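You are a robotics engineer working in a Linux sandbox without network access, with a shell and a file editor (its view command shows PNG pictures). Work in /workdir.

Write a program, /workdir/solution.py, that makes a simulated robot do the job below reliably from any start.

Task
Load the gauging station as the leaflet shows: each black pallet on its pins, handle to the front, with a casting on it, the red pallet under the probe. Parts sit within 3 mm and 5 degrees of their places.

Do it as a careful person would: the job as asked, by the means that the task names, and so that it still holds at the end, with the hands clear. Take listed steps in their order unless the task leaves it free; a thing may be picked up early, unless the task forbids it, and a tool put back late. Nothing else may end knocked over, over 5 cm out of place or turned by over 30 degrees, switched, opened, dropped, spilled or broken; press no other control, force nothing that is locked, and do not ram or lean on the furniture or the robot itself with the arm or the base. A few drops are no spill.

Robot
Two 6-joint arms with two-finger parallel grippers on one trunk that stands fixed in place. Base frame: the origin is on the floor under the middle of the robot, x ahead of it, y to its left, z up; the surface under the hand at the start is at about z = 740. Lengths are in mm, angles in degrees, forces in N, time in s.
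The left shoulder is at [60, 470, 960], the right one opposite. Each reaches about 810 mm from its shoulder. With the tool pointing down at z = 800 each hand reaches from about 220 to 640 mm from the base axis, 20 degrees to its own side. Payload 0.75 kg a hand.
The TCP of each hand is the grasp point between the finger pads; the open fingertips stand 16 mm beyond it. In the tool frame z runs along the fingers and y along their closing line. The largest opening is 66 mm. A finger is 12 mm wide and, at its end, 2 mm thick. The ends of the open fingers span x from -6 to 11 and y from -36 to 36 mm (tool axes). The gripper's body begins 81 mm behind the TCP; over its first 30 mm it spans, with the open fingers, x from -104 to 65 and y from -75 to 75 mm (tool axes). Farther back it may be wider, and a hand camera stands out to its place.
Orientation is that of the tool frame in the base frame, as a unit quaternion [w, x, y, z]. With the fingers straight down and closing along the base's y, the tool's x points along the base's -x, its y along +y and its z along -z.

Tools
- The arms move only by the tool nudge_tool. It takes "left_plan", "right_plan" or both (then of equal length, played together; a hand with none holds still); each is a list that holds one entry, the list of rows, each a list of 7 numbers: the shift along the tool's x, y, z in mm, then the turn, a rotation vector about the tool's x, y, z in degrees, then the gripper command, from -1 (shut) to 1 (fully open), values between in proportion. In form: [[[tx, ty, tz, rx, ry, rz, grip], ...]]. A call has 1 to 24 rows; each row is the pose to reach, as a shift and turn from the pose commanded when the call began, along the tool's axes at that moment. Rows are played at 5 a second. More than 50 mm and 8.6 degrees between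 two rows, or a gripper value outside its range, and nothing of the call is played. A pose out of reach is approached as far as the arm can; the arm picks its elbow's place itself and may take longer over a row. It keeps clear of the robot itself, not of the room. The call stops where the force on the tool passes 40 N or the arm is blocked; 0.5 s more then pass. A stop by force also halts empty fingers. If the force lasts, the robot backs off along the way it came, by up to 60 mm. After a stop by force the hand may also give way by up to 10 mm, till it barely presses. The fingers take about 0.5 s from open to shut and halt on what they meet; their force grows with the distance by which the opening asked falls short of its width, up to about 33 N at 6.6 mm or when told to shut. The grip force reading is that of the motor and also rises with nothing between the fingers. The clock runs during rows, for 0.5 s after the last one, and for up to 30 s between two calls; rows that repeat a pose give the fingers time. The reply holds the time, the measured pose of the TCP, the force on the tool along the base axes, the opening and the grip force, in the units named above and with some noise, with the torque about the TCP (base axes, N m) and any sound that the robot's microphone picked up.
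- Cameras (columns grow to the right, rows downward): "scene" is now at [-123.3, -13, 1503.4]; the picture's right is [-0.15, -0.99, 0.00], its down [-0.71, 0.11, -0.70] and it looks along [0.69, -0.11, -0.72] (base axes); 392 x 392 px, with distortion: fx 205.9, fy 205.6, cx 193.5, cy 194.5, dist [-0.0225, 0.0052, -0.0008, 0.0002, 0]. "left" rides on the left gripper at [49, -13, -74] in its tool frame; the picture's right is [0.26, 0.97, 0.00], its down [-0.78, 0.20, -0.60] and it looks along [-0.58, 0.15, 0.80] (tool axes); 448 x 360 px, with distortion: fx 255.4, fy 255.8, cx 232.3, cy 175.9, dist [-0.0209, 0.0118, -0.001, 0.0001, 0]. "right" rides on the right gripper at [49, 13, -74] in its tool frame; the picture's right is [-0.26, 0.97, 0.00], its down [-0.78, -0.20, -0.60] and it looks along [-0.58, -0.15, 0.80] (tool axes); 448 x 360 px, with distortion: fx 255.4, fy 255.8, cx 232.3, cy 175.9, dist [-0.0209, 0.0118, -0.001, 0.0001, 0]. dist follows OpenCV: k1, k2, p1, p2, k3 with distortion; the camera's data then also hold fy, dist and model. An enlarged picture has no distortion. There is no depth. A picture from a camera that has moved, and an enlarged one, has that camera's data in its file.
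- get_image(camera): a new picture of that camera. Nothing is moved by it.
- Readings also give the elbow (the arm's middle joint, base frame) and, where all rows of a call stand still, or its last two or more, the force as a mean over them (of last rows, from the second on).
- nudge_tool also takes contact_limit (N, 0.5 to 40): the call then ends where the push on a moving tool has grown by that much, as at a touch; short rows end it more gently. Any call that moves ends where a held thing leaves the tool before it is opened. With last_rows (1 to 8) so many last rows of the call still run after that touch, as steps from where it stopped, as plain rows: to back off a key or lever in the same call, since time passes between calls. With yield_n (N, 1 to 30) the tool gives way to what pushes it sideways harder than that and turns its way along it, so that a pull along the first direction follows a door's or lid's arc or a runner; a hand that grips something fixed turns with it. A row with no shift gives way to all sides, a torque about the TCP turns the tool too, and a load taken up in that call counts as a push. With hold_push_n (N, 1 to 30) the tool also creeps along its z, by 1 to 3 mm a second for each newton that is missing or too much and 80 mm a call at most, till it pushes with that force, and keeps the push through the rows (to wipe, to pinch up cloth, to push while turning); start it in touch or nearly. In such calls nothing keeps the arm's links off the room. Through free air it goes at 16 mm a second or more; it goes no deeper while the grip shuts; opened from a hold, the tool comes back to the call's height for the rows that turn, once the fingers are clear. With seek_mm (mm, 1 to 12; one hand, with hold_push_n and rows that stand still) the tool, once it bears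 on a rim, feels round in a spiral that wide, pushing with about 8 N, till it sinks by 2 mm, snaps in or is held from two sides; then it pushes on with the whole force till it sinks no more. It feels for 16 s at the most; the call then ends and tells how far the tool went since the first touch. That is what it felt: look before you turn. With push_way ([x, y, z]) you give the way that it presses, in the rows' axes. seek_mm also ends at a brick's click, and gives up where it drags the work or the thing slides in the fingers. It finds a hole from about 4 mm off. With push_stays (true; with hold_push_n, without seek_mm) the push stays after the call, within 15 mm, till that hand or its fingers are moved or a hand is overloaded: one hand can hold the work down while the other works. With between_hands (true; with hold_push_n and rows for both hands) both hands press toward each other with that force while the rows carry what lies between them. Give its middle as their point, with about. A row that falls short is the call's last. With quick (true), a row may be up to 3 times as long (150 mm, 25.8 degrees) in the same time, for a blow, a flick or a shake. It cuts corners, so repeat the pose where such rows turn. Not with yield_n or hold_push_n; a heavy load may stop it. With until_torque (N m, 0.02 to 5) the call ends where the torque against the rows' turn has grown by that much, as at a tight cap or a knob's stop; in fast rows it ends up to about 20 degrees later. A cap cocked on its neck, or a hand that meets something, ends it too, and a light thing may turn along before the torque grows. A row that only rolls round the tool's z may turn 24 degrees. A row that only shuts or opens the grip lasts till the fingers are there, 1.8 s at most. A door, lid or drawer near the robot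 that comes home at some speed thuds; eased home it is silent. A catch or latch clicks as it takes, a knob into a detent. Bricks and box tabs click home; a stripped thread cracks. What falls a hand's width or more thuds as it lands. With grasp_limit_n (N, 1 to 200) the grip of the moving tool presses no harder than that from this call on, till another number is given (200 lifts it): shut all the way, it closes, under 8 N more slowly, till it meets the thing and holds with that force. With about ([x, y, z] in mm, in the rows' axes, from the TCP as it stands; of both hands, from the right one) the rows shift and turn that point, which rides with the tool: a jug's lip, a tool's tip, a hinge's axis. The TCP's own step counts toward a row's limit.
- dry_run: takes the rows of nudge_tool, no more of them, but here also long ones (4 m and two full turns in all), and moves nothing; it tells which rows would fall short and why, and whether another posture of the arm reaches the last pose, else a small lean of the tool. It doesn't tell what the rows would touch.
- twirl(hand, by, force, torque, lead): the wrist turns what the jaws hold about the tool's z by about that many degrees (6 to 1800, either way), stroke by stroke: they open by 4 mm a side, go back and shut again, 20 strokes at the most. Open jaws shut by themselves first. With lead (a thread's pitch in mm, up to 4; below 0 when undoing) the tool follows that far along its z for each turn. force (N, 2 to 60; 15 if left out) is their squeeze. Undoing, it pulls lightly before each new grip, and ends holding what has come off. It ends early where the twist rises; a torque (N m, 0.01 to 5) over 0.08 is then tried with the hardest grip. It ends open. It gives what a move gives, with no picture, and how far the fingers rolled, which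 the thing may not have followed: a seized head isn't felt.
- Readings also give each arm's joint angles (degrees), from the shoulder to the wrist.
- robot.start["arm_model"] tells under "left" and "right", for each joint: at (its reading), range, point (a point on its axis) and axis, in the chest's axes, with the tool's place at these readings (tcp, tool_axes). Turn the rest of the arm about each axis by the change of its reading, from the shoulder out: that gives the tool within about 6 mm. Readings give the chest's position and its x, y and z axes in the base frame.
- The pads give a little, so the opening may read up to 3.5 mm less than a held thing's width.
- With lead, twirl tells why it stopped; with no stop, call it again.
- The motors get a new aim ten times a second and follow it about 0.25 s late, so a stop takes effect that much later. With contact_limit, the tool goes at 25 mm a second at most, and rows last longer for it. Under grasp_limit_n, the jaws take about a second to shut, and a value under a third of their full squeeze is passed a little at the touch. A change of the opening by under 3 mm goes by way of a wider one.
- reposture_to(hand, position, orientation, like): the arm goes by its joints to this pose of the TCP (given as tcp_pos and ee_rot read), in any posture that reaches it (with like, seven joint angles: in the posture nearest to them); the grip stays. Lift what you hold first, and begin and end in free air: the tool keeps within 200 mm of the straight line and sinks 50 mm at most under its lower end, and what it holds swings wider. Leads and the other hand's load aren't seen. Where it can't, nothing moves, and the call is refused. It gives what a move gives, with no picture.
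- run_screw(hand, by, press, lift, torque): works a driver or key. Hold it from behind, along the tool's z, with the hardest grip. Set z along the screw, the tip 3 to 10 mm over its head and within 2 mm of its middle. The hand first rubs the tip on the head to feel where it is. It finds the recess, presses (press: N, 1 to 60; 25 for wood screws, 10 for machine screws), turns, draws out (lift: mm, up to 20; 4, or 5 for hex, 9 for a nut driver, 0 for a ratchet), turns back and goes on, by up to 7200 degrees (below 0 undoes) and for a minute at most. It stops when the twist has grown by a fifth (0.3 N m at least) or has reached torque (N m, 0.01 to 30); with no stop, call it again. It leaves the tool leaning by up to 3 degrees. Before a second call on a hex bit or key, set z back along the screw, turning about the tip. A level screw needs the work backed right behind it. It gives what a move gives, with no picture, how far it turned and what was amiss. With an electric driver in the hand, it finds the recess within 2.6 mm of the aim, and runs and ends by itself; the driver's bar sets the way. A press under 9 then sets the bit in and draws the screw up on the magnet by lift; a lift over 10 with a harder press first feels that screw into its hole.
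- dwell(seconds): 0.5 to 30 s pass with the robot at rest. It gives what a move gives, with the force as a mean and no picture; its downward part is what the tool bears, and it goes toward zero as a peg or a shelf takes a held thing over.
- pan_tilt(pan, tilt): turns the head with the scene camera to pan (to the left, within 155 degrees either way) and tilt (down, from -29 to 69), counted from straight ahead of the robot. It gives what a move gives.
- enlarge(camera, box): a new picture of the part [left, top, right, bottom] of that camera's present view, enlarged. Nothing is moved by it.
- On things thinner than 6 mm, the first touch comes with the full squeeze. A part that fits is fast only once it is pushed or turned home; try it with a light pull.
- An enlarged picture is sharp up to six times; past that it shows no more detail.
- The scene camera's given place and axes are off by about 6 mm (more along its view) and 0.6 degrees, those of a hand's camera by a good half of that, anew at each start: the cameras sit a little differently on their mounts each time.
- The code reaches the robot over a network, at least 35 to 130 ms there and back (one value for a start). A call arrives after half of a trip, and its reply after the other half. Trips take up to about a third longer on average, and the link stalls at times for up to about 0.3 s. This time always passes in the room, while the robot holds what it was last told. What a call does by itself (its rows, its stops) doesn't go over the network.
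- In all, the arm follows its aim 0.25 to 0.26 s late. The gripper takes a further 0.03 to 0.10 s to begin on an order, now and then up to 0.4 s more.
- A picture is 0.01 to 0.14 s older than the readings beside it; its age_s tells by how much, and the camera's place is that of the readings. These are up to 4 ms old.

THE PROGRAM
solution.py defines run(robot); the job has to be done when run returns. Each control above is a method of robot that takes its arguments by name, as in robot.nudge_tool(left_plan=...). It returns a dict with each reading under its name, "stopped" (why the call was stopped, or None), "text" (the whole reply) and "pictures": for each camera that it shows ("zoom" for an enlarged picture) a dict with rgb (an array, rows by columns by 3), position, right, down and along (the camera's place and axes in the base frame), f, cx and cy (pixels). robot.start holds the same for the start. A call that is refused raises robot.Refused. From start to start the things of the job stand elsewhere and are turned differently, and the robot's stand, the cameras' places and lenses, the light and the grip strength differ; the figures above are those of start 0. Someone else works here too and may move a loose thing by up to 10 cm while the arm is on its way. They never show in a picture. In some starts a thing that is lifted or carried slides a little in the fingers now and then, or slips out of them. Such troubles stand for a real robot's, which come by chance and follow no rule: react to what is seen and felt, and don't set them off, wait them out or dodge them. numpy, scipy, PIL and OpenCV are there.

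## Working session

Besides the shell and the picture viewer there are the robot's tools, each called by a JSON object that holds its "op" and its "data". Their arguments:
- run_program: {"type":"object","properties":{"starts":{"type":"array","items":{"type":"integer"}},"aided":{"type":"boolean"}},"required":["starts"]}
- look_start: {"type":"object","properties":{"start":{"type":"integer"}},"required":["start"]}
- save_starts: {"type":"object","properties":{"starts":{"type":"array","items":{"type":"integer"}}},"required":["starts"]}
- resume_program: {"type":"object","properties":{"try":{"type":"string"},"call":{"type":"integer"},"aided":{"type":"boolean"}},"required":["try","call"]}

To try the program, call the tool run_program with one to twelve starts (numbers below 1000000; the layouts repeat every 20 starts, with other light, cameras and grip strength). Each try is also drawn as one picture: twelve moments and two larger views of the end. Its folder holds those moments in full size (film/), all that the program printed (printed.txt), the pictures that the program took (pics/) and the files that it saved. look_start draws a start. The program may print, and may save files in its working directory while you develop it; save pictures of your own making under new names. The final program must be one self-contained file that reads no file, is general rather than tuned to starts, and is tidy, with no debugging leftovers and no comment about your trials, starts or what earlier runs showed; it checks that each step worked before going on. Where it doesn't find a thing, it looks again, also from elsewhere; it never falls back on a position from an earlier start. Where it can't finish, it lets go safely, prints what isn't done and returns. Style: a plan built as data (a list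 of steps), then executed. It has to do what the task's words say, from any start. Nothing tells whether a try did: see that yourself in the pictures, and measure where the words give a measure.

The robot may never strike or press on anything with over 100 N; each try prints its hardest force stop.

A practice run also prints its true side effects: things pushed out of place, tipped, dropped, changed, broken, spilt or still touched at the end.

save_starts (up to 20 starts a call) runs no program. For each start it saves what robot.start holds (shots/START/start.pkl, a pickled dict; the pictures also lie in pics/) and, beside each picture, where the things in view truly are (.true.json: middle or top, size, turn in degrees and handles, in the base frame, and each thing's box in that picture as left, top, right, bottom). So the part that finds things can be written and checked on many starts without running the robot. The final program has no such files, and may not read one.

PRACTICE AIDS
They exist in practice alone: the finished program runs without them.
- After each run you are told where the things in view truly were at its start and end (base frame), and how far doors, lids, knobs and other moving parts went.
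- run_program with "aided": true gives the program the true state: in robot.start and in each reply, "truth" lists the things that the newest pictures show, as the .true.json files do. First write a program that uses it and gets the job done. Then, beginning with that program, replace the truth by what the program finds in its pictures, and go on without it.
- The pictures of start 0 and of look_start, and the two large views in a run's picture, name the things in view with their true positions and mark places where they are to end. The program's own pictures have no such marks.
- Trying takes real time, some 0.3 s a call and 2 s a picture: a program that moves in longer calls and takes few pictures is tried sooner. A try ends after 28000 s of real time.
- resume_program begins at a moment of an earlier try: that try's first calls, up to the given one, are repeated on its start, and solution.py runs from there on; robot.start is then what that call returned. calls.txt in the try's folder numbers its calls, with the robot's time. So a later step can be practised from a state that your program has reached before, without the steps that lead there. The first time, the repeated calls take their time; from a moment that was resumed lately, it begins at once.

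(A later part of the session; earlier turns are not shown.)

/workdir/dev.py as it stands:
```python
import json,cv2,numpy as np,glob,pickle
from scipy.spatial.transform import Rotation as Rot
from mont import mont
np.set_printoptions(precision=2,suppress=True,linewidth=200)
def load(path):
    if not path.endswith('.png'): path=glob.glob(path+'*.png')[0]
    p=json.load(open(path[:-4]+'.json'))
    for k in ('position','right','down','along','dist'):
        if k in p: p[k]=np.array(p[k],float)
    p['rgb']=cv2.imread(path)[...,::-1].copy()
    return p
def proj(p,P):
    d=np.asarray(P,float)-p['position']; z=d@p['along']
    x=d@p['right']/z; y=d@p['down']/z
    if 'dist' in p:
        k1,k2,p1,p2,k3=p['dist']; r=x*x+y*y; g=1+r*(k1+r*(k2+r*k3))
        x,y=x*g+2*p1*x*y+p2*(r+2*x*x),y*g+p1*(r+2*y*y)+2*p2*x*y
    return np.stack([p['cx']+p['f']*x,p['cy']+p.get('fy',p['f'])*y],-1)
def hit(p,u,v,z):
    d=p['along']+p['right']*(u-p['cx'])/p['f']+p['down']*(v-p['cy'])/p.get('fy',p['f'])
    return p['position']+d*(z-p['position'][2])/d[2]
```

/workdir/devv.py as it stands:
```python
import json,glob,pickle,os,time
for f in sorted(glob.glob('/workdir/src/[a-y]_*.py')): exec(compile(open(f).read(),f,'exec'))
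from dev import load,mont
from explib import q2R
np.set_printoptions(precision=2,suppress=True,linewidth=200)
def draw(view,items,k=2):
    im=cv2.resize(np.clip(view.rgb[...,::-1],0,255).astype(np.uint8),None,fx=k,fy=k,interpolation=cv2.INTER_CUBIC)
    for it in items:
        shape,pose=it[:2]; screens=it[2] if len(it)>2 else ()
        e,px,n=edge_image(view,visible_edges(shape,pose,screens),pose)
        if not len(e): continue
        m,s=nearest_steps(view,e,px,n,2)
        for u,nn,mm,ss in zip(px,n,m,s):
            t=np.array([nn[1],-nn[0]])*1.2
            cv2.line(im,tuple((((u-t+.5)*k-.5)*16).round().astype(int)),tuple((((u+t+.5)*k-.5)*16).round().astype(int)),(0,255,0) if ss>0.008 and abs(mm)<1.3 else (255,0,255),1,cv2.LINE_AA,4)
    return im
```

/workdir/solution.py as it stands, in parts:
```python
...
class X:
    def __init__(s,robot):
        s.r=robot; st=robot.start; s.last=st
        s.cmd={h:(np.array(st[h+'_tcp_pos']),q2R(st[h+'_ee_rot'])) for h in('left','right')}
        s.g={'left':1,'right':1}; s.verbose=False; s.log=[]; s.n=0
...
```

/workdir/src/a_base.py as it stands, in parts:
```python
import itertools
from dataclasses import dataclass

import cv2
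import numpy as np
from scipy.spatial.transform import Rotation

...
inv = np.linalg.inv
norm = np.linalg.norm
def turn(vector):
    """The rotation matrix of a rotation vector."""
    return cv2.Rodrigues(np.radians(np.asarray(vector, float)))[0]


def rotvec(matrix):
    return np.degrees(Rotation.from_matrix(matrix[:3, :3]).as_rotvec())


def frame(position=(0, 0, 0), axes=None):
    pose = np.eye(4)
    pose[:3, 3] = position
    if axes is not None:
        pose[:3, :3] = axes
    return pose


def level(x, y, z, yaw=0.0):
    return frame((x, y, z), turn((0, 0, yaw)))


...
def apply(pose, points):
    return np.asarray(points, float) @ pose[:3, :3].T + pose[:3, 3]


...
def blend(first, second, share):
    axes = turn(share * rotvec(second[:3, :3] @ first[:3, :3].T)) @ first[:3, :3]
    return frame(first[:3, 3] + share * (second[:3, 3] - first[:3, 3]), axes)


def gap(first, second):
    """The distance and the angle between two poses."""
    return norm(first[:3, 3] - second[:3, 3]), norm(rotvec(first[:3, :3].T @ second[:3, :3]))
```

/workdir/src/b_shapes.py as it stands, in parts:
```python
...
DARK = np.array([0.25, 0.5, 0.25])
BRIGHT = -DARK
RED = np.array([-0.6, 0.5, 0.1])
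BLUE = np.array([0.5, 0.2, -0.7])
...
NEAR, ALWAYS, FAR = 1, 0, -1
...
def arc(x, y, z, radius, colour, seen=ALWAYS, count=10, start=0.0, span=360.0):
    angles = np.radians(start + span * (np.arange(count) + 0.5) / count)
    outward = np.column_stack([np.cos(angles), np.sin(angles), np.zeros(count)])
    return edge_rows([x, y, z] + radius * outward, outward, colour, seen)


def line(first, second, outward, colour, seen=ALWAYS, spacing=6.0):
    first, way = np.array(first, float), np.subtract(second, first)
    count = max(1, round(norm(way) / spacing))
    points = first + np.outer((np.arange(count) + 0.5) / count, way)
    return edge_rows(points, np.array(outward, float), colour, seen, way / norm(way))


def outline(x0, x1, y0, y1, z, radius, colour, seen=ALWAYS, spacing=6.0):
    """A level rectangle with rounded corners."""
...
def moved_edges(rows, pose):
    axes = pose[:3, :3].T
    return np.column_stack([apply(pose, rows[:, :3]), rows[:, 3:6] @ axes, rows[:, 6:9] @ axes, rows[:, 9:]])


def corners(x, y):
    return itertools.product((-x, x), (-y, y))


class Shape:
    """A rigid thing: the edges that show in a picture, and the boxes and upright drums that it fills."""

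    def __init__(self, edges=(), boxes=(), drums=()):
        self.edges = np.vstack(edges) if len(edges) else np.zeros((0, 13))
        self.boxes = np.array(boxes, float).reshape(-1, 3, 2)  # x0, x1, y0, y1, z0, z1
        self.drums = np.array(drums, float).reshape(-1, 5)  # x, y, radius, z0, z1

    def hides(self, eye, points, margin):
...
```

View /workdir/view/m.png

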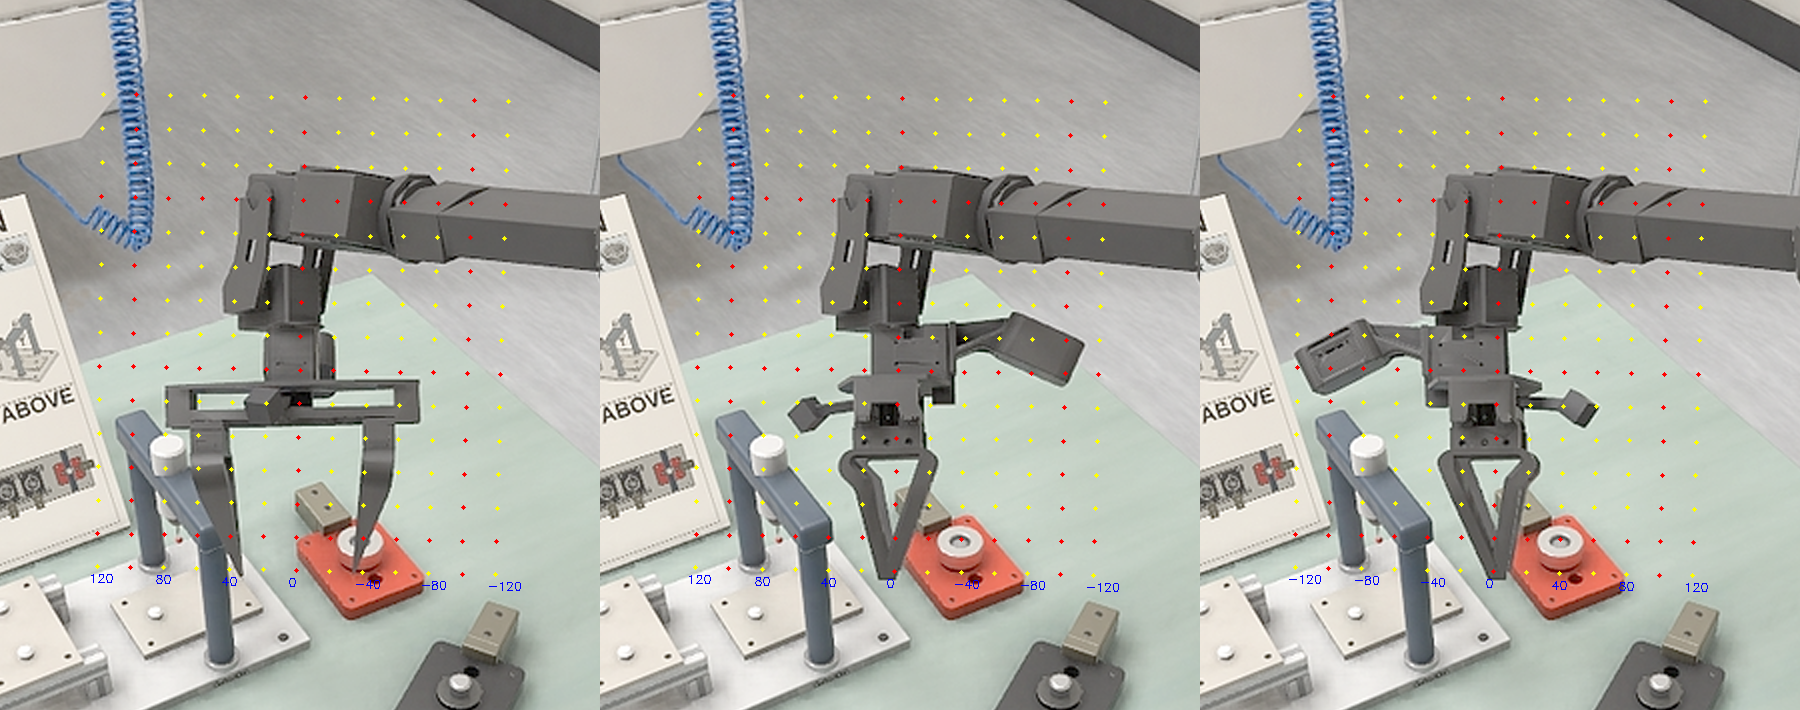

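```bash
cd /workdir && python3 - <<'E'
s=open('src/a_base.py').read()
s=s.replace("import itertools\nfrom dataclasses import dataclass\n","import functools\nimport itertools\nfrom dataclasses import dataclass\n").replace("from scipy.spatial.transform","from scipy.spatial import ConvexHull\nfrom scipy.spatial.transform")
open('src/a_base.py','w').write(s)
s=open('src/b_shapes.py').read()
head=s[:s.index("class Shape:")]
new='''def box(x0, x1, y0, y1, z0, z1):
    return np.array(list(itertools.product((x0, x1), (y0, y1), (z0, z1))), float)


def drum(x, y, radius, z0, z1, sides=12):
    angles = 2 * np.pi * np.arange(sides) / sides
    return np.array([(x + radius * np.cos(a), y + radius * np.sin(a), z) for a in angles for z in (z0, z1)])


class Shape:
    """A rigid thing: the edges that show in a picture, and the convex solids that it fills."""

    def __init__(self, edges=(), solids=()):
        self.edges = np.vstack(edges) if len(edges) else np.zeros((0, 13))
        self.hulls = [ConvexHull(solid) for solid in solids]
        planes = [np.unique(hull.equations.round(4), axis=0) for hull in self.hulls]
        self.planes = np.vstack(planes)
        self.firsts = np.cumsum([0] + [len(part) for part in planes[:-1]])
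        vertices = np.vstack(solids)
        self.low, self.high = vertices.min(axis=0), vertices.max(axis=0)

    @functools.cached_property
    def skin(self):
        """Points spread over its surface."""
        points = []
        for hull in self.hulls:
            for triangle in hull.points[hull.simplices]:
                count = 1 + int(norm(triangle - np.roll(triangle, 1, axis=0), axis=1).max() / 8)
                shares = [(a, b, count - a - b) for a in range(count + 1) for b in range(count + 1 - a)]
                points.append(np.array(shares) @ triangle / count)
        points = np.vstack([hull.points for hull in self.hulls] + points)
        return points[np.unique((points / 11).round(), axis=0, return_index=True)[1]]

    def heights(self, points):
        return points @ self.planes[:, :3].T + self.planes[:, 3]

    def hides(self, eye, points, margin):
        """Which points it hides from the eye when grown by margin; all in its own frame."""
        if not len(points):
            return np.zeros(0, bool)
        start, end = self.heights(points) - margin, self.heights(eye) - margin
        inward = start > end
        crossing = start / np.where(inward, start - end, np.minimum(start - end, -1e-9))
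        enter = np.maximum.reduceat(np.where(inward, crossing, 0), self.firsts, axis=1)
        leave = np.minimum.reduceat(np.where(inward, 1, crossing), self.firsts, axis=1)
        return (np.maximum(enter, 0) < np.minimum(leave, 1)).any(axis=1)

    def distance(self, points, limit):
        """How near the points, given in its own frame, come to it; limit at the most."""
        near = points[((points > self.low - limit) & (points < self.high + limit)).all(axis=1)]
        if not len(near):
            return limit
        return min(limit, np.maximum.reduceat(self.heights(near), self.firsts, axis=1).min())


PIN_SPACING, PIN_HEIGHT = 28.0, 7.0  # a pin from the middle of its nest, and over its plate
STORE_TOP, GAUGE_TOP, GAUGE_Y = 62.0, 20.0, -245.0
BOSS_TOP, SPIGOT_TOP = 20.0, 34.0
NESTS = [level(0, y, STORE_TOP) for y in (100, 0, -100)] + [level(0, GAUGE_Y, GAUGE_TOP, 90)]


def pallet_shape(red):
    """Origin under the middle of the body; the handle points along -x."""
    body = RED if red else DARK
    edges = [outline(-50, 50, -40, 40, 15.8, 8, body, FAR), outline(-50, 50, -40, 40, 0.2, 8, DARK, NEAR),
             outline(-50, 50, -40, 40, 15.6, 8, BRIGHT, NEAR, spacing=12)]
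    edges += [arc(x, 0, 16, 6.8, -RED if red else DARK, count=14) for x in (-PIN_SPACING, PIN_SPACING)]
    edges += [arc(x, y, 16.3, 2.6, -RED if red else BRIGHT, count=6) for x, y in corners(41, 31)]
    edges += [arc(x, 0, 30.3, 2.8, DARK, count=6) for x in (-60, -85)]
    handle = outline(-97.5, -40.5, -14.5, 14.5, 29.5, 2, BRIGHT, NEAR)
    foot = outline(-98, -40, -15, 15, 6.3, 2, DARK, NEAR)
    back = outline(-97.7, -40.3, -14.7, 14.7, 29.7, 2, DARK, FAR)
    edges += [handle, foot[foot[:, 0] < -55], back[back[:, 0] < -72]]
    if red:
        edges += [arc(0, 0, 37.8, 19.8, -RED, FAR, count=24), arc(0, 0, 38, 19.6, BRIGHT, NEAR, count=24),
                  arc(0, 0, 38, 9.0, DARK, count=12)]
        top = drum(0, 0, 20, BOSS_TOP, 38)
    else:
        edges += [arc(0, 0, SPIGOT_TOP - 0.5, 7.2, BRIGHT, count=14),
                  arc(0, 0, BOSS_TOP - 0.2, 17.3, BRIGHT, NEAR, count=20)]
        top = drum(0, 0, 8, BOSS_TOP, SPIGOT_TOP)
    plate = np.vstack([drum(x, y, 8, 0, 16) for x, y in corners(42, 32)])
    return Shape(edges, [plate, box(-98, -40, -15, 15, 6, 30), drum(0, 0, 17.5, 16, BOSS_TOP), top])


def station_shape():
    """Origin on the table under the middle nest of the store; the nests lie along y."""
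    nest = [arc(x, y, 0.2, 2.7, DARK, count=8) for x, y in corners(45, 27)]
    nest += [arc(x, 0, 4.5, 6, BRIGHT, NEAR, count=12) for x in (-PIN_SPACING, PIN_SPACING)]
    nest += [outline(-53.7, 53.7, -35.7, 35.7, -0.3, 2, BRIGHT, spacing=12)]
    edges = [moved_edges(np.vstack(nest), place) for place in NESTS]
    edges += [arc(x, y, 13.5, 4.2, DARK, count=8) for x in (-70, 70) for y in (-300, 140)]
    edges += [outline(-80, 80, -320, 164, 11.6, 2, RED * [1, 1, -1], FAR, spacing=25)]
    solids = [box(-80, 80, -320, 164, 0, 12), box(-78, 78, GAUGE_Y - 13, GAUGE_Y + 13, 138, 165)]
    solids += [apply(place, box(-54, 54, -36, 36, -7, 0)) for place in NESTS]
    solids += [box(x - 10, x + 10, -155, 155, 12, 56) for x in (-44, 44)]
    solids += [drum(x, GAUGE_Y, radius, 12, top, 8) for x in (-64, 64) for radius, top in ((11, 140), (15, 19))]
    solids += [drum(0, GAUGE_Y, radius, low, top, 6) for radius, low, top in ((3, 90, 120), (9, 112, 140), (13, 165, 188))]
    return Shape(edges, solids)


def casting_shape():
    """Origin under the middle of the bore; a lug points along x."""
    edges = [arc(0, 0, 20, 25, BRIGHT, count=36), arc(0, 0, 20, 19.5, DARK, count=30),
             arc(0, 0, 12, 13.5, BRIGHT, count=20), arc(0, 0, 12, 8.8, DARK, count=16)]
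    wall = [apply(level(0, 0, 0, yaw), box(19.8, 24.5, -5, 5, 0, 20)) for yaw in range(0, 360, 24)]
    return Shape(edges, wall + [drum(0, 0, 25, 0, 3)])


def tray_shape():
    edges = [outline(-50, 50, -150, 150, 13.5, 10, BLUE, FAR, 12), outline(-50, 50, -150, 150, 0.5, 10, BLUE, NEAR, 12)]
    rims = [box(-50, 50, y - 1, y + 1, 0, 14) for y in (-149, 149)] + [box(x - 1, x + 1, -150, 150, 0, 14) for x in (-49, 49)]
    return Shape(edges, rims + [box(-50, 50, -150, 150, 0, 4)])


@functools.lru_cache(maxsize=None)
def fingers_shape(width):
    """Both fingers with their carriages, in the tool's frame."""
    tip = [(-2, 0, 15.4), (7.4, 0, 15.4), (-2, 2.1, 15.4), (7.4, 2.1, 15.4)]
    blade = np.array(tip + [(-24.6, 5.9, -51), (-22, 27.5, -45), (19.8, 5.3, -45), (19.8, 27.5, -45)])
    edges, solids = [], []
    for side in (-1, 1):
        def place(points):
            return (np.array(points) + [0, width / 2, 0]) * [1, side, 1]
        solids += [place(blade), place(box(-24, 25, 5, 28, -72, -45))]
        edges += [line(*place([tip[0], (-14, 3.1, -20)]), (-1, 0, 0), DARK, spacing=3),
                  line(*place([(-1, 0, 15.4), (6.4, 0, 15.4)]), (0, 0, 1), DARK, spacing=1),
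                  line(*place([tip[3], (13.7, 14.9, -15)]), (1, side / 2, 0), DARK, spacing=3)]
    return Shape(edges, solids)


SHAPES = {"black": pallet_shape(False), "red": pallet_shape(True), "casting": casting_shape(),
          "station": station_shape(), "tray": tray_shape()}
GRIPPER = Shape(solids=[box(-24, 24, -75, 75, -100, -72), box(-34, 24, -24, 24, -132, -72), box(24, 65, -24, 24, -92, -69),
                        [(x, y, z) for x, z in ((-97, -98), (-110, -122), (-68, -140), (-34, -110)) for y in (-23, 23)],
                        drum(0, 0, 38, -228, -130, 8)])
PLATFORM = Shape(solids=[box(-300, 176, -700, 700, 600, 832)] + [drum(60, y, 75, 832, 1020, 8) for y in (-470, 470)])
'''
open('src/b_shapes.py','w').write(head+new)
E
cat > src/d_arm.py <<'E'

# ---------------------------------------------------------------- the arms

UPPER_ARM, FOREARM, WRIST_TO_TCP = np.array([59.55, 0, 300]), 300.0, 199.7
# Waist, shoulder, elbow and three wrist joints; clear of their ends and of the stretched elbow and wrist.
JOINT_RANGE = np.array([(-150, 150), (-95, 64), (32, 165), (-120, 120), (14, 120), (-167, 167)])
# Friction: how far each joint rests from its command after rising, and after falling.
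JOINT_LAG = np.array([(-0.17, 0.17), (-0.6, 2.0), (-0.75, 0.9), (-0.4, 0.4), (-0.45, 0.45), (-0.4, 0.4)])
FULL_OPENING = 66.0


def tool(yaw, tilt=0.0):
    """Tool axes with the fingers down, leaning by tilt toward the heading yaw."""
    return turn((0, 0, yaw)) @ turn((0, -tilt, 0)) @ np.diag([-1.0, 1, -1])


def quaternion(pose):
    return np.roll(Rotation.from_matrix(pose[:3, :3]).as_quat(), 1).tolist()


class Trouble(Exception):
    """A step didn't work out."""


class Arm:
    """An arm with its gripper. Its poses are those that its motors read."""

    def __init__(self, robot, name):
        self.robot, self.name = robot, name
        self.side = 1 if name == "left" else -1
        self.shoulder = np.array([60.0, 470.0 * self.side, 960.0])
        self.lag = JOINT_LAG.copy()
        self.opening = FULL_OPENING
        self.read(robot.start)
        self.aim = self.pose

    def read(self, reply):
        axes = Rotation.from_quat(np.roll(reply[self.name + "_ee_rot"], -1)).as_matrix()
        self.pose = frame(reply[self.name + "_tcp_pos"], axes)
        self.width = reply[self.name + "_width"]

    def joints(self, pose):
        """The joint angles that give a pose; the elbow is stretched where it is too far."""
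        wrist = pose[:3, 3] - WRIST_TO_TCP * pose[:3, 2] - self.shoulder
        upper, offset = norm(UPPER_ARM), np.arctan2(UPPER_ARM[0], UPPER_ARM[2])
        bend = np.arccos(np.clip((wrist @ wrist - upper ** 2 - FOREARM ** 2) / (2 * upper * FOREARM), -1, 1))
        lean = np.arctan2(norm(wrist[:2]), wrist[2]) - np.arctan2(FOREARM * np.sin(bend), upper + FOREARM * np.cos(bend))
        waist, shoulder, elbow = np.degrees([np.arctan2(wrist[1], wrist[0]), lean - offset, bend + offset])
        rest = (turn((0, 0, waist)) @ turn((0, shoulder + elbow, 0))).T @ pose[:3, :3]
        return np.array([waist, shoulder, elbow, *np.degrees([
            np.arctan2(rest[1, 2], rest[0, 2]), np.arccos(np.clip(rest[2, 2], -1, 1)), np.arctan2(rest[2, 1], -rest[2, 0])])])

    def links(self, joints):
        """The elbow's place, the wrist's place and the tool's pose at these joint angles."""
        axes = turn((0, 0, joints[0])) @ turn((0, joints[1], 0))
        elbow = self.shoulder + axes @ UPPER_ARM
        axes = axes @ turn((0, joints[2], 0))
        wrist = elbow + FOREARM * axes[:, 2]
        axes = axes @ turn((0, 0, joints[3])) @ turn((0, joints[4], 0)) @ turn((0, 0, joints[5]))
        return elbow, wrist, frame(wrist + WRIST_TO_TCP * axes[:, 2], axes)

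    def pose_at(self, joints):
        return self.links(joints)[2]

    def leeway(self, pose):
        """How many degrees the nearest joint has left at a pose."""
        joints = self.joints(pose)
        return min((joints - JOINT_RANGE[:, 0]).min(), (JOINT_RANGE[:, 1] - joints).min())

    def play(self, aims, **options):
        """Command these poses, a row each or more; false if the robot stopped on the way."""
        rows = []
        for last, aim in zip([self.aim] + aims, aims):
            distance, angle = gap(last, aim)
            count = 1 + int(max(distance / 46, angle / 7.6))
            rows += [blend(last, aim, (k + 1) / count) for k in range(count)]
        grip = float(np.clip(2 * self.opening / FULL_OPENING - 1, -1, 1))
        while rows:
            count = len(list(itertools.takewhile(lambda row: gap(self.aim, row)[1] < 120, rows[:24])))
            steps = [inv(self.aim) @ row for row in rows[:count]]
            plan = [[*step[:3, 3].tolist(), *rotvec(step).tolist(), grip] for step in steps]
            reply = self.robot.nudge_tool(**{self.name + "_plan": [plan]}, **options)
            self.read(reply)
            if reply["stopped"] or "as far as the arm can" in reply["text"]:
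                print(f"The {self.name} arm was stopped: {reply['stopped'] or 'out of reach'}")
                self.aim = self.pose
                return False
            self.aim, rows = rows[count - 1], rows[count:]
        return True

    def follow(self, path, free=True, **options):
        """Lead the tool along a path, each joint commanded ahead by its friction.

        At the end the commands ease off, so that the joints don't creep. In free air the friction is learnt."""
        start = at = self.joints(self.pose)
        command, way, run, aims = self.joints(self.aim), np.zeros(6), np.zeros(6), []
        for pose in path:
            step = self.joints(pose) - at
            step[np.abs(step) < 0.02] = 0
            at = at + step
            run = np.where(step * way < 0, 0, run) + np.abs(step)
            way = np.where(step != 0, np.sign(step), way)
            command = np.where(step != 0, at - np.where(way > 0, self.lag[:, 0], self.lag[:, 1]), command)
            aims.append(self.pose_at(command))
        eased = np.where(way != 0, at - self.lag.mean(axis=1), command)
        done = self.play(aims + [aims[-1]] * 3 + [self.pose_at(eased)], **options)
        if done and free:
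            self.learn(start, command, way, run)
        return done

    def learn(self, start, command, way, run):
        joints = self.joints(self.pose)
        for joint in np.flatnonzero(way):
            side = int(way[joint] < 0)
            change = joints[joint] - command[joint] - self.lag[joint, side]
            if run[joint] > 6:
                self.lag[joint] += change
            elif abs(joints[joint] - start[joint]) > 0.04:
                self.lag[joint, side] += change
            else:
                self.lag[joint, side] += 1.5 * change
            self.lag[joint, 1 - side] -= way[joint] * min(0, self.lag[joint, 1] - self.lag[joint, 0] - 0.1) 

    def go(self, pose, pace=25.0, **options):
        """Straight to a pose, at about pace mm a row and slower toward the ends."""
        distance, angle = gap(self.pose, pose)
        count = 1 + int(1.5 * max(distance / pace, angle / 5))
        shares = (1 - np.cos(np.pi * np.arange(1, count + 1) / count)) / 2
        return self.follow([blend(self.pose, pose, share) for share in shares], **options)

    def grip(self, opening, **options):
        self.opening = opening
        self.play([self.aim] * 3, **options)

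    def reposture(self, pose):
        """Go to a nearby pose in free air, which also makes the commanded pose known exactly."""
        joints = self.joints(pose) * [-self.side, 1, 1, -self.side, 1, -self.side]
        self.read(self.robot.reposture_to(hand=self.name, position=pose[:3, 3].tolist(), orientation=quaternion(pose),
                                          like=np.insert(joints, 2, 0).tolist()))
        self.aim = pose
E
cat > build.sh <<'E'
#!/bin/bash
# build.sh [test.py]: solution.py from the parts
cd /workdir
if [ -n "$1" ]; then cat src/[a-y]_*.py $1 > solution.py; else cat src/[a-z]_*.py > solution.py; fi
E
chmod +x build.sh
cat > t7.py <<'E'

def run(robot):
    np.set_printoptions(precision=2,suppress=True,linewidth=200)
    rng=np.random.default_rng(0)
    L,R=Arm(robot,'left'),Arm(robot,'right')
    for a in (L,R):
        P=frame((300,480*a.side,1100),tool(0)); a.go(P,40); print('pre',a.joints(a.pose)-a.joints(a.aim)); a.reposture(P); print('rep',a.joints(a.pose)-a.joints(a.aim))
    for a,P in ((L,frame((500,50,900),tool(0,40))),(L,frame((330,300,860),tool(-90,30))),(R,frame((500,-400,900),tool(-150,-20)))):
        a.go(frame(P[:3,3]+[0,0,60],P[:3,:3]),40); a.go(P); print(a.joints(P))
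        for k in range(7):
            e=a.pose[:3,3]-P[:3,3]; print(k,'err',e,round(gap(a.pose,P)[1],2),'q',a.joints(a.pose)-a.joints(P),'lag',a.lag.T.ravel())
            if k>=1: P=frame(P[:3,3]+rng.normal(0,2,3),turn(rng.normal(0,.7,3))@P[:3,:3])
            a.go(P)
        p=a.pose; a.read(robot.dwell(seconds=5)); print('creep',a.pose[:3,3]-p[:3,3])
        a.go(frame(P[:3,3]+[0,0,100],P[:3,:3]),40)
E
./build.sh t7.py && python3 -c "
exec(open('solution.py').read()); print(len(GRIPPER.skin),len(fingers_shape(66).skin),len(SHAPES['black'].skin))"
```

```text
685 210 252
```

{"op": "run_program", "data": {"starts": [0]}}

```text
start 0: the program ran to its end; ended at 97 s after 40 calls; force stops 0; side effects: none; picture: runs/013_start0/film.png
truly, at the start (base frame, mm): small pallet middle [343.0, 215.0, 757.0], turned 179.0 degrees; small casting middle [399.0, -23.0, 754.0], turned -115.0 degrees; small pallet middle [577.0, 264.0, 757.0], turned 145.0 degrees; small casting middle [380.0, -119.0, 754.0], turned -56.0 degrees; small pallet middle [376.0, -473.0, 757.0], turned 34.0 degrees; small casting middle [383.0, -214.0, 754.0], turned -39.0 degrees; small master pallet middle [560.0, -468.0, 759.0], turned 88.0 degrees; casting tray middle [380.0, -119.0, 747.0], turned -90.0 degrees
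truly, at the end (base frame, mm): small pallet middle [343.0, 215.0, 757.0], turned 179.0 degrees; small casting middle [399.0, -23.0, 754.0], turned -115.0 degrees; small pallet middle [577.0, 264.0, 757.0], turned 145.0 degrees; small casting middle [380.0, -119.0, 754.0], turned -56.0 degrees; small pallet middle [376.0, -473.0, 757.0], turned 34.0 degrees; small casting middle [383.0, -214.0, 754.0], turned -39.0 degrees; small master pallet middle [560.0, -468.0, 759.0], turned 88.0 degrees; casting tray middle [380.0, -119.0, 747.0], turned -90.0 degrees; leaflet middle [788.0, -105.0, 873.0], turned -90.0 degrees
 1.18] 0.53 q [-0.14  0.04 -0.19  0.29  0.08 -0.66] lag [-0.22  0.49 -0.19 -0.05 -0.07 -0.63  0.08  2.77  0.72  0.05  0.21 -0.08]
6 err [-0.34  0.03 -0.54] 0.34 q [-0.02 -0.01  0.11  0.02 -0.07  0.26] lag [-0.23  0.49 -0.09 -0.04 -0.07 -0.63  0.08  2.77  0.72  0.06  0.14  0.31]
creep [-0.2  0.2 -0.2]
[-14.56   3.56 134.4  -44.84  43.34 109.18]
0 err [-1.4 -0.1 -4.2] 1.24 q [-0.01  0.97 -0.22  0.12  0.33 -0.5 ] lag [-0.15  0.1  -0.22  0.09 -0.08 -0.32  0.16  2.48  0.75  0.19  0.28  0.31]
1 err [ 2.7 -0.4  5.2] 1.34 q [ 0.04 -0.93 -0.05 -0.15 -0.19  0.45] lag [-0.15  0.1  -0.27 -0.06 -0.08  0.13  0.16  1.55  0.75  0.04  0.09  0.31]
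2 err [ 0.91  0.36 -0.77] 0.2 q [ 0.09  0.25 -0.15  0.04 -0.02 -0.09] lag [-0.15  0.1  -0.42 -0.02 -0.08  0.12  0.25  1.8   0.75  0.08  0.07  0.22]
3 err [ 0.02  1.2  -0.3 ] 0.39 q [ 0.06 -0.11  0.12  0.28 -0.2  -0.4 ] lag [-0.08 -0.07 -0.42  0.26 -0.27 -0.28  0.25  1.8   0.88  0.36  0.07 -0.18]
4 err [0.01 0.37 0.19] 0.25 q [ 0.23  0.01  0.06 -0.35  0.15  0.47] lag [ 0.14 -0.07 -0.42 -0.09 -0.12  0.19  0.25  1.8   0.94  0.01  0.07  0.29]
5 err [-1.81 -0.22  0.13] 0.29 q [-0.08 -0.19  0.24 -0.05  0.1  -0.24] lag [ 0.07 -0.07 -0.18 -0.14 -0.12 -0.05  0.17  1.61  0.94  0.01  0.17  0.05]
6 err [ 0.66 -0.08  0.55] 0.41 q [-0.16 -0.14 -0.06  0.31 -0.22 -0.2 ] lag [-0.09 -0.07 -0.18  0.17 -0.35 -0.25  0.01  1.47  0.88  0.27  0.17 -0.15]
creep [0.3 0.2 0.2]
[  5.38  12.67 107.77  12.32  41.92 147.47]
0 err [ 1.  -1.5  1.1] 0.36 q [-0.15 -0.04 -0.16 -0.18  0.05 -0.26] lag [-0.15  0.17 -0.18 -0.15 -0.3  -0.38  0.04  2.81  0.4   0.13  0.65  0.15]
1 err [-1.5  0.3 -1. ] 0.24 q [ 0.09 -0.06  0.26 -0.1  -0.03  0.26] lag [-0.06  0.07  0.08 -0.25 -0.3  -0.12  0.04  2.81  0.4   0.13  0.63  0.15]
2 err [-0.31 -0.76  3.86] 0.47 q [-0.09 -0.61  0.15 -0.03  0.03 -0.17] lag [-0.19  0.07  0.08 -0.25 -0.27 -0.12  0.04  2.2   0.55  0.1   0.63 -0.02]
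3 err [ 0.79 -0.17 -0.72] 0.26 q [-0.03  0.17 -0.08  0.03 -0.14  0.19] lag [-0.22  0.24  0.08 -0.25 -0.27  0.06  0.04  2.2   0.48  0.13  0.48  0.16]
4 err [0.95 0.97 1.42] 0.39 q [ 0.14 -0.07 -0.14 -0.07 -0.07 -0.09] lag [-0.22  0.24 -0.07 -0.32 -0.27 -0.02  0.18  2.12  0.48  0.13  0.41  0.08]
5 err [-1.28  0.12  0.38] 0.27 q [ 0.05 -0.15  0.07 -0.12  0.28  0.  ] lag [-0.17  0.1  -0.07 -0.32  0.02 -0.02  0.18  2.12  0.58  0.    0.41  0.08]
6 err [ 0.6  -0.11 -0.74] 0.32 q [-0.    0.18 -0.11 -0.07 -0.04  0.36] lag [-0.17  0.27 -0.07 -0.32  0.02  0.34  0.18  2.12  0.48 -0.07  0.41  0.44]
creep [-0.2  0.   0.1]
```

```bash
cd /workdir && cat > t8.py <<'E'
import pickle
def run(robot):
    np.set_printoptions(precision=2,suppress=True,linewidth=200)
    rng=np.random.default_rng(0)
    L,R=Arm(robot,'left'),Arm(robot,'right'); log=[]
    orig=Arm.read
    def read(self,r): orig(self,r); self.raw={k:v for k,v in r.items() if k!='pictures'}
    Arm.read=read
    for a in (L,R):
        P=frame((300,480*a.side,1100),tool(0)); a.go(P,40); a.reposture(P)
    for a,P in ((L,frame((500,50,920),tool(0,40))),(L,frame((330,300,880),tool(-90,30))),(R,frame((500,-400,920),tool(-150,-20)))):
        a.go(frame(P[:3,3]+[0,0,60],P[:3,:3]),40); a.go(P)
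        q0=a.joints(a.aim); W=np.array([.2,1.3,.7,.4,.45,.4])*np.array([1,-1,1,1,-1,1])
        for s in (0,0,0,.5,1,1.5,2,2,2,0,0,-.5,-1,-1.5,-2,-2,-1,0,1,1.25,1.5,1.75,2,1,0,0):
            a.play([a.pose_at(q0+s*W)]*3); log.append((a.name,a.joints(a.aim),a.joints(a.pose),a.pose,a.raw))
        a.go(frame(P[:3,3]+[0,0,100],P[:3,:3]),40)
    pickle.dump(log,open('log.pkl','wb'))
E
./build.sh t8.py
```

```text
(no output)
```

{"op": "run_program", "data": {"starts": [1]}}

```text
start 1: the program ran to its end; ended at 142 s after 94 calls; force stops 0; side effects: none; picture: runs/014_start1/film.png
truly, at the start (base frame, mm): small pallet middle [253.0, 131.0, 757.0], turned -163.0 degrees; small casting middle [268.0, -90.0, 754.0], turned -71.0 degrees; small pallet middle [423.0, 218.0, 757.0], turned 152.0 degrees; small casting middle [268.0, -185.0, 754.0], turned -54.0 degrees; small pallet middle [246.0, -444.0, 757.0], turned 1.0 degrees; small casting middle [276.0, -280.0, 754.0], turned -37.0 degrees; small master pallet middle [442.0, -527.0, 759.0], turned 63.0 degrees; casting tray middle [268.0, -185.0, 747.0], turned -88.0 degrees; leaflet middle [681.0, 61.0, 873.0], turned -81.0 degrees
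truly, at the end (base frame, mm): small pallet middle [253.0, 131.0, 757.0], turned -163.0 degrees; small casting middle [268.0, -90.0, 754.0], turned -71.0 degrees; small pallet middle [423.0, 218.0, 757.0], turned 152.0 degrees; small casting middle [268.0, -185.0, 754.0], turned -54.0 degrees; small pallet middle [246.0, -444.0, 757.0], turned 1.0 degrees; small casting middle [276.0, -280.0, 754.0], turned -37.0 degrees; small master pallet middle [442.0, -527.0, 759.0], turned 63.0 degrees; casting tray middle [268.0, -185.0, 747.0], turned -88.0 degrees
```

```bash
cd /workdir && cat > g4.py <<'E'
from devv import *
log=pickle.load(open(glob.glob('runs/014_start1/**/log.pkl',recursive=True)[0],'rb'))
class Rb: start=log[0][4]
for k,(h,c,q,T,r) in enumerate(log[:52]):
    a=Arm(Rb,h); j=np.delete(r[h+'_joint angles'],2)*np.array([-a.side,1,1,-a.side,1,-a.side])
    if k%26==0: c0=c
    if k<26: print(f"{r['clock']:5.1f}",'c',c-c0,'ik',q-c0,'j',j-c0,'fk',a.pose_at(j)[:3,3]-T[:3,3])
print(log[0][4]['left_joint angles'],log[0][4]['left_ee_rot'],log[0][4]['left_tcp_pos'],log[0][4]['left_elbow'])
E
python3 g4.py
```

```text
 18.4 c [0. 0. 0. 0. 0. 0.] ik [-0.12  1.5   0.7  -0.31 -0.17 -0.07] j [-0.15  1.52  0.76 -0.28 -0.23 -0.09] fk [-0.25 -0.21 -0.41]
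 19.6 c [0. 0. 0. 0. 0. 0.] ik [-0.13  1.5   0.68 -0.2  -0.17 -0.13] j [-0.15  1.52  0.66 -0.28 -0.13 -0.09] fk [-0.28 -0.12 -0.24]
 20.8 c [0. 0. 0. 0. 0. 0.] ik [-0.1   1.46  0.69 -0.26 -0.28 -0.09] j [-0.15  1.52  0.66 -0.28 -0.13 -0.09] fk [-0.48 -0.02 -0.54]
 21.9 c [ 0.1  -0.65  0.35  0.2  -0.22  0.2 ] ik [-0.13  1.42  0.72 -0.04 -0.2  -0.2 ] j [-0.05  1.42  0.66 -0.28 -0.13  0.01] fk [0.2  0.39 0.01]
 23.2 c [ 0.2  -1.3   0.7   0.4  -0.45  0.4 ] ik [ 0.08  1.43  0.98  0.22 -0.4   0.22] j [ 0.15  1.42  0.96  0.22 -0.33  0.41] fk [0.51 0.71 0.2 ]
 24.4 c [ 0.3  -1.95  1.05  0.6  -0.67  0.6 ] ik [ 0.3   0.57  1.75  0.4  -1.28  0.55] j [ 0.25  0.62  1.66  0.42 -1.13  0.61] fk [-0.2  -0.13  0.03]
 25.6 c [ 0.4 -2.6  1.4  0.8 -0.9  0.8] ik [ 0.35  0.23  1.72  0.38 -1.07  0.8 ] j [ 0.35  0.22  1.66  0.42 -0.93  0.81] fk [0.13 0.3  0.46]
 26.7 c [ 0.4 -2.6  1.4  0.8 -0.9  0.8] ik [ 0.35  0.19  1.68  0.34 -1.02  0.86] j [ 0.35  0.22  1.66  0.42 -0.93  0.81] fk [ 0.13  0.3  -0.04]
 27.9 c [ 0.4 -2.6  1.4  0.8 -0.9  0.8] ik [ 0.34  0.16  1.64  0.45 -0.95  0.72] j [ 0.35  0.12  1.66  0.42 -0.93  0.81] fk [-0.04  0.15  0.21]
 29.2 c [0. 0. 0. 0. 0. 0.] ik [ 0.13  0.84  0.22 -0.29  0.11  0.12] j [ 0.15  0.92  0.16 -0.38  0.17  0.21] fk [ 0.03  0.11 -0.65]
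 30.4 c [0. 0. 0. 0. 0. 0.] ik [ 0.12  0.89  0.08 -0.32  0.18  0.17] j [ 0.15  0.92  0.06 -0.38  0.17  0.21] fk [ 0.17  0.09 -0.21]
 31.6 c [-0.1   0.65 -0.35 -0.2   0.23 -0.2 ] ik [ 0.03  1.42 -0.05 -0.47  0.21  0.16] j [ 0.05  1.42 -0.04 -0.48  0.17  0.21] fk [0.18 0.05 0.01]
 32.8 c [-0.2   1.3  -0.7  -0.4   0.45 -0.4 ] ik [-0.11  1.83 -0.07 -0.5   0.53 -0.33] j [-0.15  1.82 -0.14 -0.48  0.57 -0.29] fk [-0.06 -0.37  0.66]
 34.0 c [-0.3   1.95 -1.05 -0.6   0.68 -0.6 ] ik [-0.16  2.52 -0.5  -0.69  0.76 -0.53] j [-0.15  2.52 -0.44 -0.78  0.77 -0.39] fk [-0.25  0.27 -0.54]
 35.2 c [-0.4  2.6 -1.4 -0.8  0.9 -0.8] ik [-0.31  2.99 -0.43 -0.6   0.77 -0.75] j [-0.25  3.02 -0.54 -0.78  0.87 -0.49] fk [0.21 0.25 0.08]
 36.4 c [-0.4  2.6 -1.4 -0.8  0.9 -0.8] ik [-0.32  3.02 -0.5  -0.62  0.81 -0.73] j [-0.25  3.02 -0.54 -0.78  0.87 -0.49] fk [ 0.21  0.45 -0.02]
 37.6 c [-0.2   1.3  -0.7  -0.4   0.45 -0.4 ] ik [-0.27  3.04 -0.29 -0.44  0.46 -0.59] j [-0.25  3.02 -0.24 -0.38  0.47 -0.59] fk [0.15 0.4  0.05]
 38.8 c [0. 0. 0. 0. 0. 0.] ik [-0.22  2.78 -0.2  -0.39  0.44 -0.28] j [-0.15  2.72 -0.14 -0.38  0.27 -0.19] fk [0.57 0.12 0.4 ]
 39.9 c [ 0.2  -1.3   0.7   0.4  -0.45  0.4 ] ik [0.02 1.63 0.27 0.   0.02 0.56] j [ 0.05  1.72  0.06 -0.18  0.17  0.71] fk [ 0.23 -0.08  0.04]
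 41.1 c [ 0.25 -1.62  0.87  0.5  -0.56  0.5 ] ik [ 0.1   1.4   0.3  -0.19 -0.04  1.02] j [ 0.05  1.42  0.26 -0.18 -0.03  1.11] fk [-0.26 -0.45  0.06]
 42.3 c [ 0.3  -1.95  1.05  0.6  -0.67  0.6 ] ik [ 0.15  1.19  0.28 -0.05 -0.08  1.05] j [ 0.15  1.12  0.36 -0.08 -0.03  1.11] fk [-0.25  0.38  0.14]
 43.5 c [ 0.35 -2.27  1.22  0.7  -0.79  0.7 ] ik [ 0.27  0.77  0.55  0.04 -0.25  1.23] j [ 0.25  0.82  0.36  0.02 -0.03  1.21] fk [ 0.1  -0.    0.56]
 44.7 c [ 0.4 -2.6  1.4  0.8 -0.9  0.8] ik [ 0.26 -0.04  1.82  0.67 -1.19  0.82] j [ 0.25  0.02  1.66  0.52 -1.03  0.91] fk [-0.15 -0.21  0.11]
 46.0 c [ 0.2  -1.3   0.7   0.4  -0.45  0.4 ] ik [ 0.27  0.04  1.34  0.29 -0.54  0.87] j [ 0.25  0.02  1.46  0.32 -0.63  0.91] fk [-0.29 -0.01 -0.46]
 47.2 c [0. 0. 0. 0. 0. 0.] ik [ 0.15  0.71  0.29 -0.41 -0.07  0.51] j [ 0.15  0.72  0.16 -0.48  0.07  0.61] fk [ 0.08 -0.    0.55]
 48.4 c [0. 0. 0. 0. 0. 0.] ik [ 0.1   0.8   0.14 -0.38  0.1   0.53] j [ 0.15  0.82  0.16 -0.48  0.17  0.61] fk [ 0.06  0.57 -0.47]
[53.6, 39.2, 0.0, 67.4, -39.4, 54.1, 71.3] [0.341, 0.004, 0.94, 0.0] [498.8, 48.4, 916.3] [201.5, 280.7, 1155.2]
```

```bash
cd /workdir && python3 - <<'E'
s=open('src/d_arm.py').read()
a=s.index("    def follow("); b=s.index("    def go(")
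new='''    def load_share(self, joints):
        """The shoulder's lag grows with the reach."""
        reach = norm(self.pose_at(joints)[:2, 3] - self.shoulder[:2])
        return np.array([1, (reach + 80) / 680, 1, 1, 1, 1])

    def follow(self, path, free=True, **options):
        """Lead the tool along a path, each joint commanded ahead by its friction.

        At the end the commands ease off, so that the joints don't creep. In free air the friction is learnt."""
        start = at = self.joints(self.pose)
        command, way, aims = self.joints(self.aim), np.zeros(6), []
        for pose in path:
            step = self.joints(pose) - at
            step[np.abs(step) < 0.04] = 0
            at, way = at + step, np.where(step != 0, np.sign(step), way)
            lag = self.lag * self.load_share(at)
            command = np.where(step != 0, at - np.where(way > 0, lag[0], lag[1]), command)
            aims.append(self.pose_at(command))
        eased = np.where(way != 0, at - lag.mean(axis=0), command)
        done = self.play(aims + [aims[-1]] * 3 + [self.pose_at(eased)], **options)
        self.doubt += LAG_DOUBT * min(1, 0.005 + np.abs(at - start).max() / 100)
        if done and free:
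            self.learn(command, way)
        return done

    def learn(self, command, way):
        """A Kalman step: where the joints have come to rest tells their lag."""
        joints = self.joints(self.pose)
        nudged = [inv(self.pose) @ self.pose_at(joints + step) for step in np.eye(6)]
        slack = inv(np.transpose([[*pose[:3, 3], *rotvec(pose)] for pose in nudged])) * 0.35
        picks = np.hstack([np.diag((way * side > 0) * self.load_share(joints)) for side in (1, -1)])
        noise = slack @ slack.T + np.diag(np.where(way != 0, 0.04 ** 2, 100))
        gain = self.doubt @ picks.T @ inv(picks @ self.doubt @ picks.T + noise)
        self.lag += (gain @ (joints - command - picks @ self.lag.ravel())).reshape(2, 6)
        self.doubt -= gain @ picks @ self.doubt

'''
s=s[:a]+new+s[b:]
s=s.replace("JOINT_LAG = np.array([(-0.17, 0.17), (-0.6, 2.0), (-0.75, 0.9), (-0.4, 0.4), (-0.45, 0.45), (-0.4, 0.4)])","JOINT_LAG = np.array([(-0.13, 0.2, -0.4, -0.15, -0.15, -0.15), (0.13, 2.6, 0.7, 0.15, 0.15, 0.15)])\nLAG_DOUBT = np.kron([[1, 0.4], [0.4, 1]], np.diag([0.04, 0.4, 0.2, 0.1, 0.1, 0.1]) ** 2)")
s=s.replace("        self.lag = JOINT_LAG.copy()\n","        self.lag, self.doubt = JOINT_LAG.copy(), LAG_DOUBT.copy()\n")
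open('src/d_arm.py','w').write(s)
E
cat > t7.py <<'E'

def run(robot):
    np.set_printoptions(precision=2,suppress=True,linewidth=200)
    rng=np.random.default_rng(0)
    L,R=Arm(robot,'left'),Arm(robot,'right')
    for a in (L,R):
        P=frame((300,480*a.side,1100),tool(0)); a.go(P,40); a.reposture(P)
    for a,P in ((L,frame((500,50,920),tool(0,40))),(L,frame((330,300,880),tool(-90,30))),(R,frame((500,-400,920),tool(-150,-20))),(R,frame((480,-100,950),tool(20,25)))):
        a.go(frame(P[:3,3]+[0,0,60],P[:3,:3]),40); a.go(P); E=[]
        for k in range(12):
            E.append([*(a.pose[:3,3]-P[:3,3]),gap(a.pose,P)[1]])
            P=frame(P[:3,3]+rng.normal(0,2,3)-[0,0,8*(k%4==3)],turn(rng.normal(0,.7,3))@P[:3,:3])
            a.go(P)
        E=np.array(E); print(np.hypot(E[:,0],E[:,1]).round(1),E[:,2].round(1),E[:,3].mean().round(2),a.lag.ravel())
        a.go(frame(P[:3,3]+[0,0,100],P[:3,:3]),40)
E
./build.sh t7.py
```

```text
(no output)
```

{"op": "run_program", "data": {"starts": [1,2]}}

```text
start 1: the program ran to its end; ended at 143 s after 69 calls; force stops 0; side effects: none; picture: runs/015_start1/film.png
truly, at the start (base frame, mm): small pallet middle [253.0, 131.0, 757.0], turned -163.0 degrees; small casting middle [268.0, -90.0, 754.0], turned -71.0 degrees; small pallet middle [423.0, 218.0, 757.0], turned 152.0 degrees; small casting middle [268.0, -185.0, 754.0], turned -54.0 degrees; small pallet middle [246.0, -444.0, 757.0], turned 1.0 degrees; small casting middle [276.0, -280.0, 754.0], turned -37.0 degrees; small master pallet middle [442.0, -527.0, 759.0], turned 63.0 degrees; casting tray middle [268.0, -185.0, 747.0], turned -88.0 degrees; leaflet middle [681.0, 61.0, 873.0], turned -81.0 degrees
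truly, at the end (base frame, mm): small pallet middle [253.0, 131.0, 757.0], turned -163.0 degrees; small casting middle [268.0, -90.0, 754.0], turned -71.0 degrees; small pallet middle [423.0, 218.0, 757.0], turned 152.0 degrees; small casting middle [268.0, -185.0, 754.0], turned -54.0 degrees; small pallet middle [246.0, -444.0, 757.0], turned 1.0 degrees; small casting middle [276.0, -280.0, 754.0], turned -37.0 degrees; small master pallet middle [442.0, -527.0, 759.0], turned 63.0 degrees; leaflet middle [681.0, 61.0, 873.0], turned -81.0 degrees; casting tray middle [268.0, -185.0, 747.0], turned -88.0 degrees
[0.8 1.5 2.8 0.9 1.2 1.4 1.4 0.3 1.3 0.6 2.2 2.8] [-2.8 -0.4 -1.6 -0.4  1.3 -1.5  0.6 -0.6 -1.3  0.3  1.  -1.8] 0.28 [-0.18  0.55 -0.07 -0.34 -0.02 -0.22  0.09  2.95  0.71  0.15  0.11 -0.09]
[1.4 1.1 1.6 0.9 1.5 0.8 0.9 0.9 1.2 1.  1.  0.4] [ 1.5 -0.   0.5 -0.8  0.8  0.5 -1.   0.1 -0.2 -1.3  0.2 -0.5] 0.34 [-0.18  0.13 -0.19 -0.1  -0.12 -0.1   0.1   2.7   0.79  0.23  0.01 -0.05]
[1.4 1.7 1.6 1.4 1.7 0.3 0.6 0.9 1.8 0.2 1.8 1.3] [-0.9 -0.2 -1.   0.5  1.4 -1.  -2.4 -2.4 -1.2 -1.1 -0.2  0.3] 0.24 [-0.2   0.24  0.01 -0.11  0.04 -0.16  0.15  2.84  0.59  0.02  0.16  0.11]
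[1.6 0.3 1.2 1.8 0.8 0.3 0.2 1.1 0.7 1.1 0.3 0.7] [ 1.7 -1.1 -1.1 -0.3  2.1 -0.9 -0.8 -0.4  1.5 -0.3 -0.1 -0.8] 0.21 [-0.14  0.32  0.08  0.01 -0.   -0.05  0.15  2.81  0.83  0.09  0.22  0.18]

start 2: the program ran to its end; ended at 140 s after 69 calls; force stops 0; side effects: none; picture: runs/015_start2/film.png
truly, at the start (base frame, mm): small pallet middle [321.0, 175.0, 757.0], turned 177.0 degrees; small casting middle [325.0, -50.0, 754.0], turned -148.0 degrees; small pallet middle [510.0, 210.0, 757.0], turned 176.0 degrees; small casting middle [329.0, -160.0, 754.0], turned -52.0 degrees; small pallet middle [360.0, -468.0, 757.0], turned 29.0 degrees; small casting middle [340.0, -254.0, 754.0], turned -35.0 degrees; small master pallet middle [607.0, -471.0, 759.0], turned 80.0 degrees; casting tray middle [329.0, -160.0, 747.0], turned -86.0 degrees
truly, at the end (base frame, mm): small pallet middle [321.0, 175.0, 757.0], turned 177.0 degrees; small casting middle [325.0, -50.0, 754.0], turned -148.0 degrees; small pallet middle [510.0, 210.0, 757.0], turned 176.0 degrees; small casting middle [329.0, -160.0, 754.0], turned -52.0 degrees; small pallet middle [360.0, -468.0, 757.0], turned 29.0 degrees; small casting middle [340.0, -254.0, 754.0], turned -35.0 degrees; small master pallet middle [607.0, -471.0, 759.0], turned 80.0 degrees; casting tray middle [329.0, -160.0, 747.0], turned -86.0 degrees; leaflet middle [765.0, -114.0, 873.0], turned -86.0 degrees
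[2.2 2.6 2.8 0.7 2.6 2.1 2.5 2.5 0.9 0.4 1.3 1.8] [-2.8 -3.3  0.4 -1.1  0.1  2.9  2.5  4.  -0.7 -4.2 -1.5  1.1] 0.38 [-0.2   0.37 -0.19 -0.35 -0.1  -0.16  0.14  2.84  0.9   0.2   0.23  0.06]
[0.2 0.3 1.5 1.4 1.1 0.4 0.7 2.4 0.5 3.9 1.3 0.6] [ 0.1  0.8 -0.2 -0.1  1.3  0.4 -0.3  0.7  0.6  0.9  0.1  0.2] 0.26 [-0.17 -0.25 -0.04 -0.1  -0.24 -0.15  0.2   2.46  0.71  0.29  0.1   0.08]
[1.7 0.4 0.9 0.7 1.5 1.7 0.6 2.5 0.7 0.1 1.1 0.3] [-2.1 -0.1 -1.   0.5 -0.1  1.5 -2.1 -5.3 -2.  -0.6  0.2  0.4] 0.28 [-0.12  0.06  0.03 -0.12  0.07 -0.17  0.11  2.77  0.64  0.04  0.08  0.13]
[0.3 0.6 0.6 0.4 1.  0.9 1.5 0.9 0.8 1.1 0.8 1.7] [-0.4 -3.  -0.7  1.2 -0.2 -1.1 -0.6  0.1 -1.   0.8  0.1  0.3] 0.24 [-0.15  0.2   0.14  0.03  0.12 -0.14  0.17  2.84  0.7   0.14  0.04  0.1 ]
```

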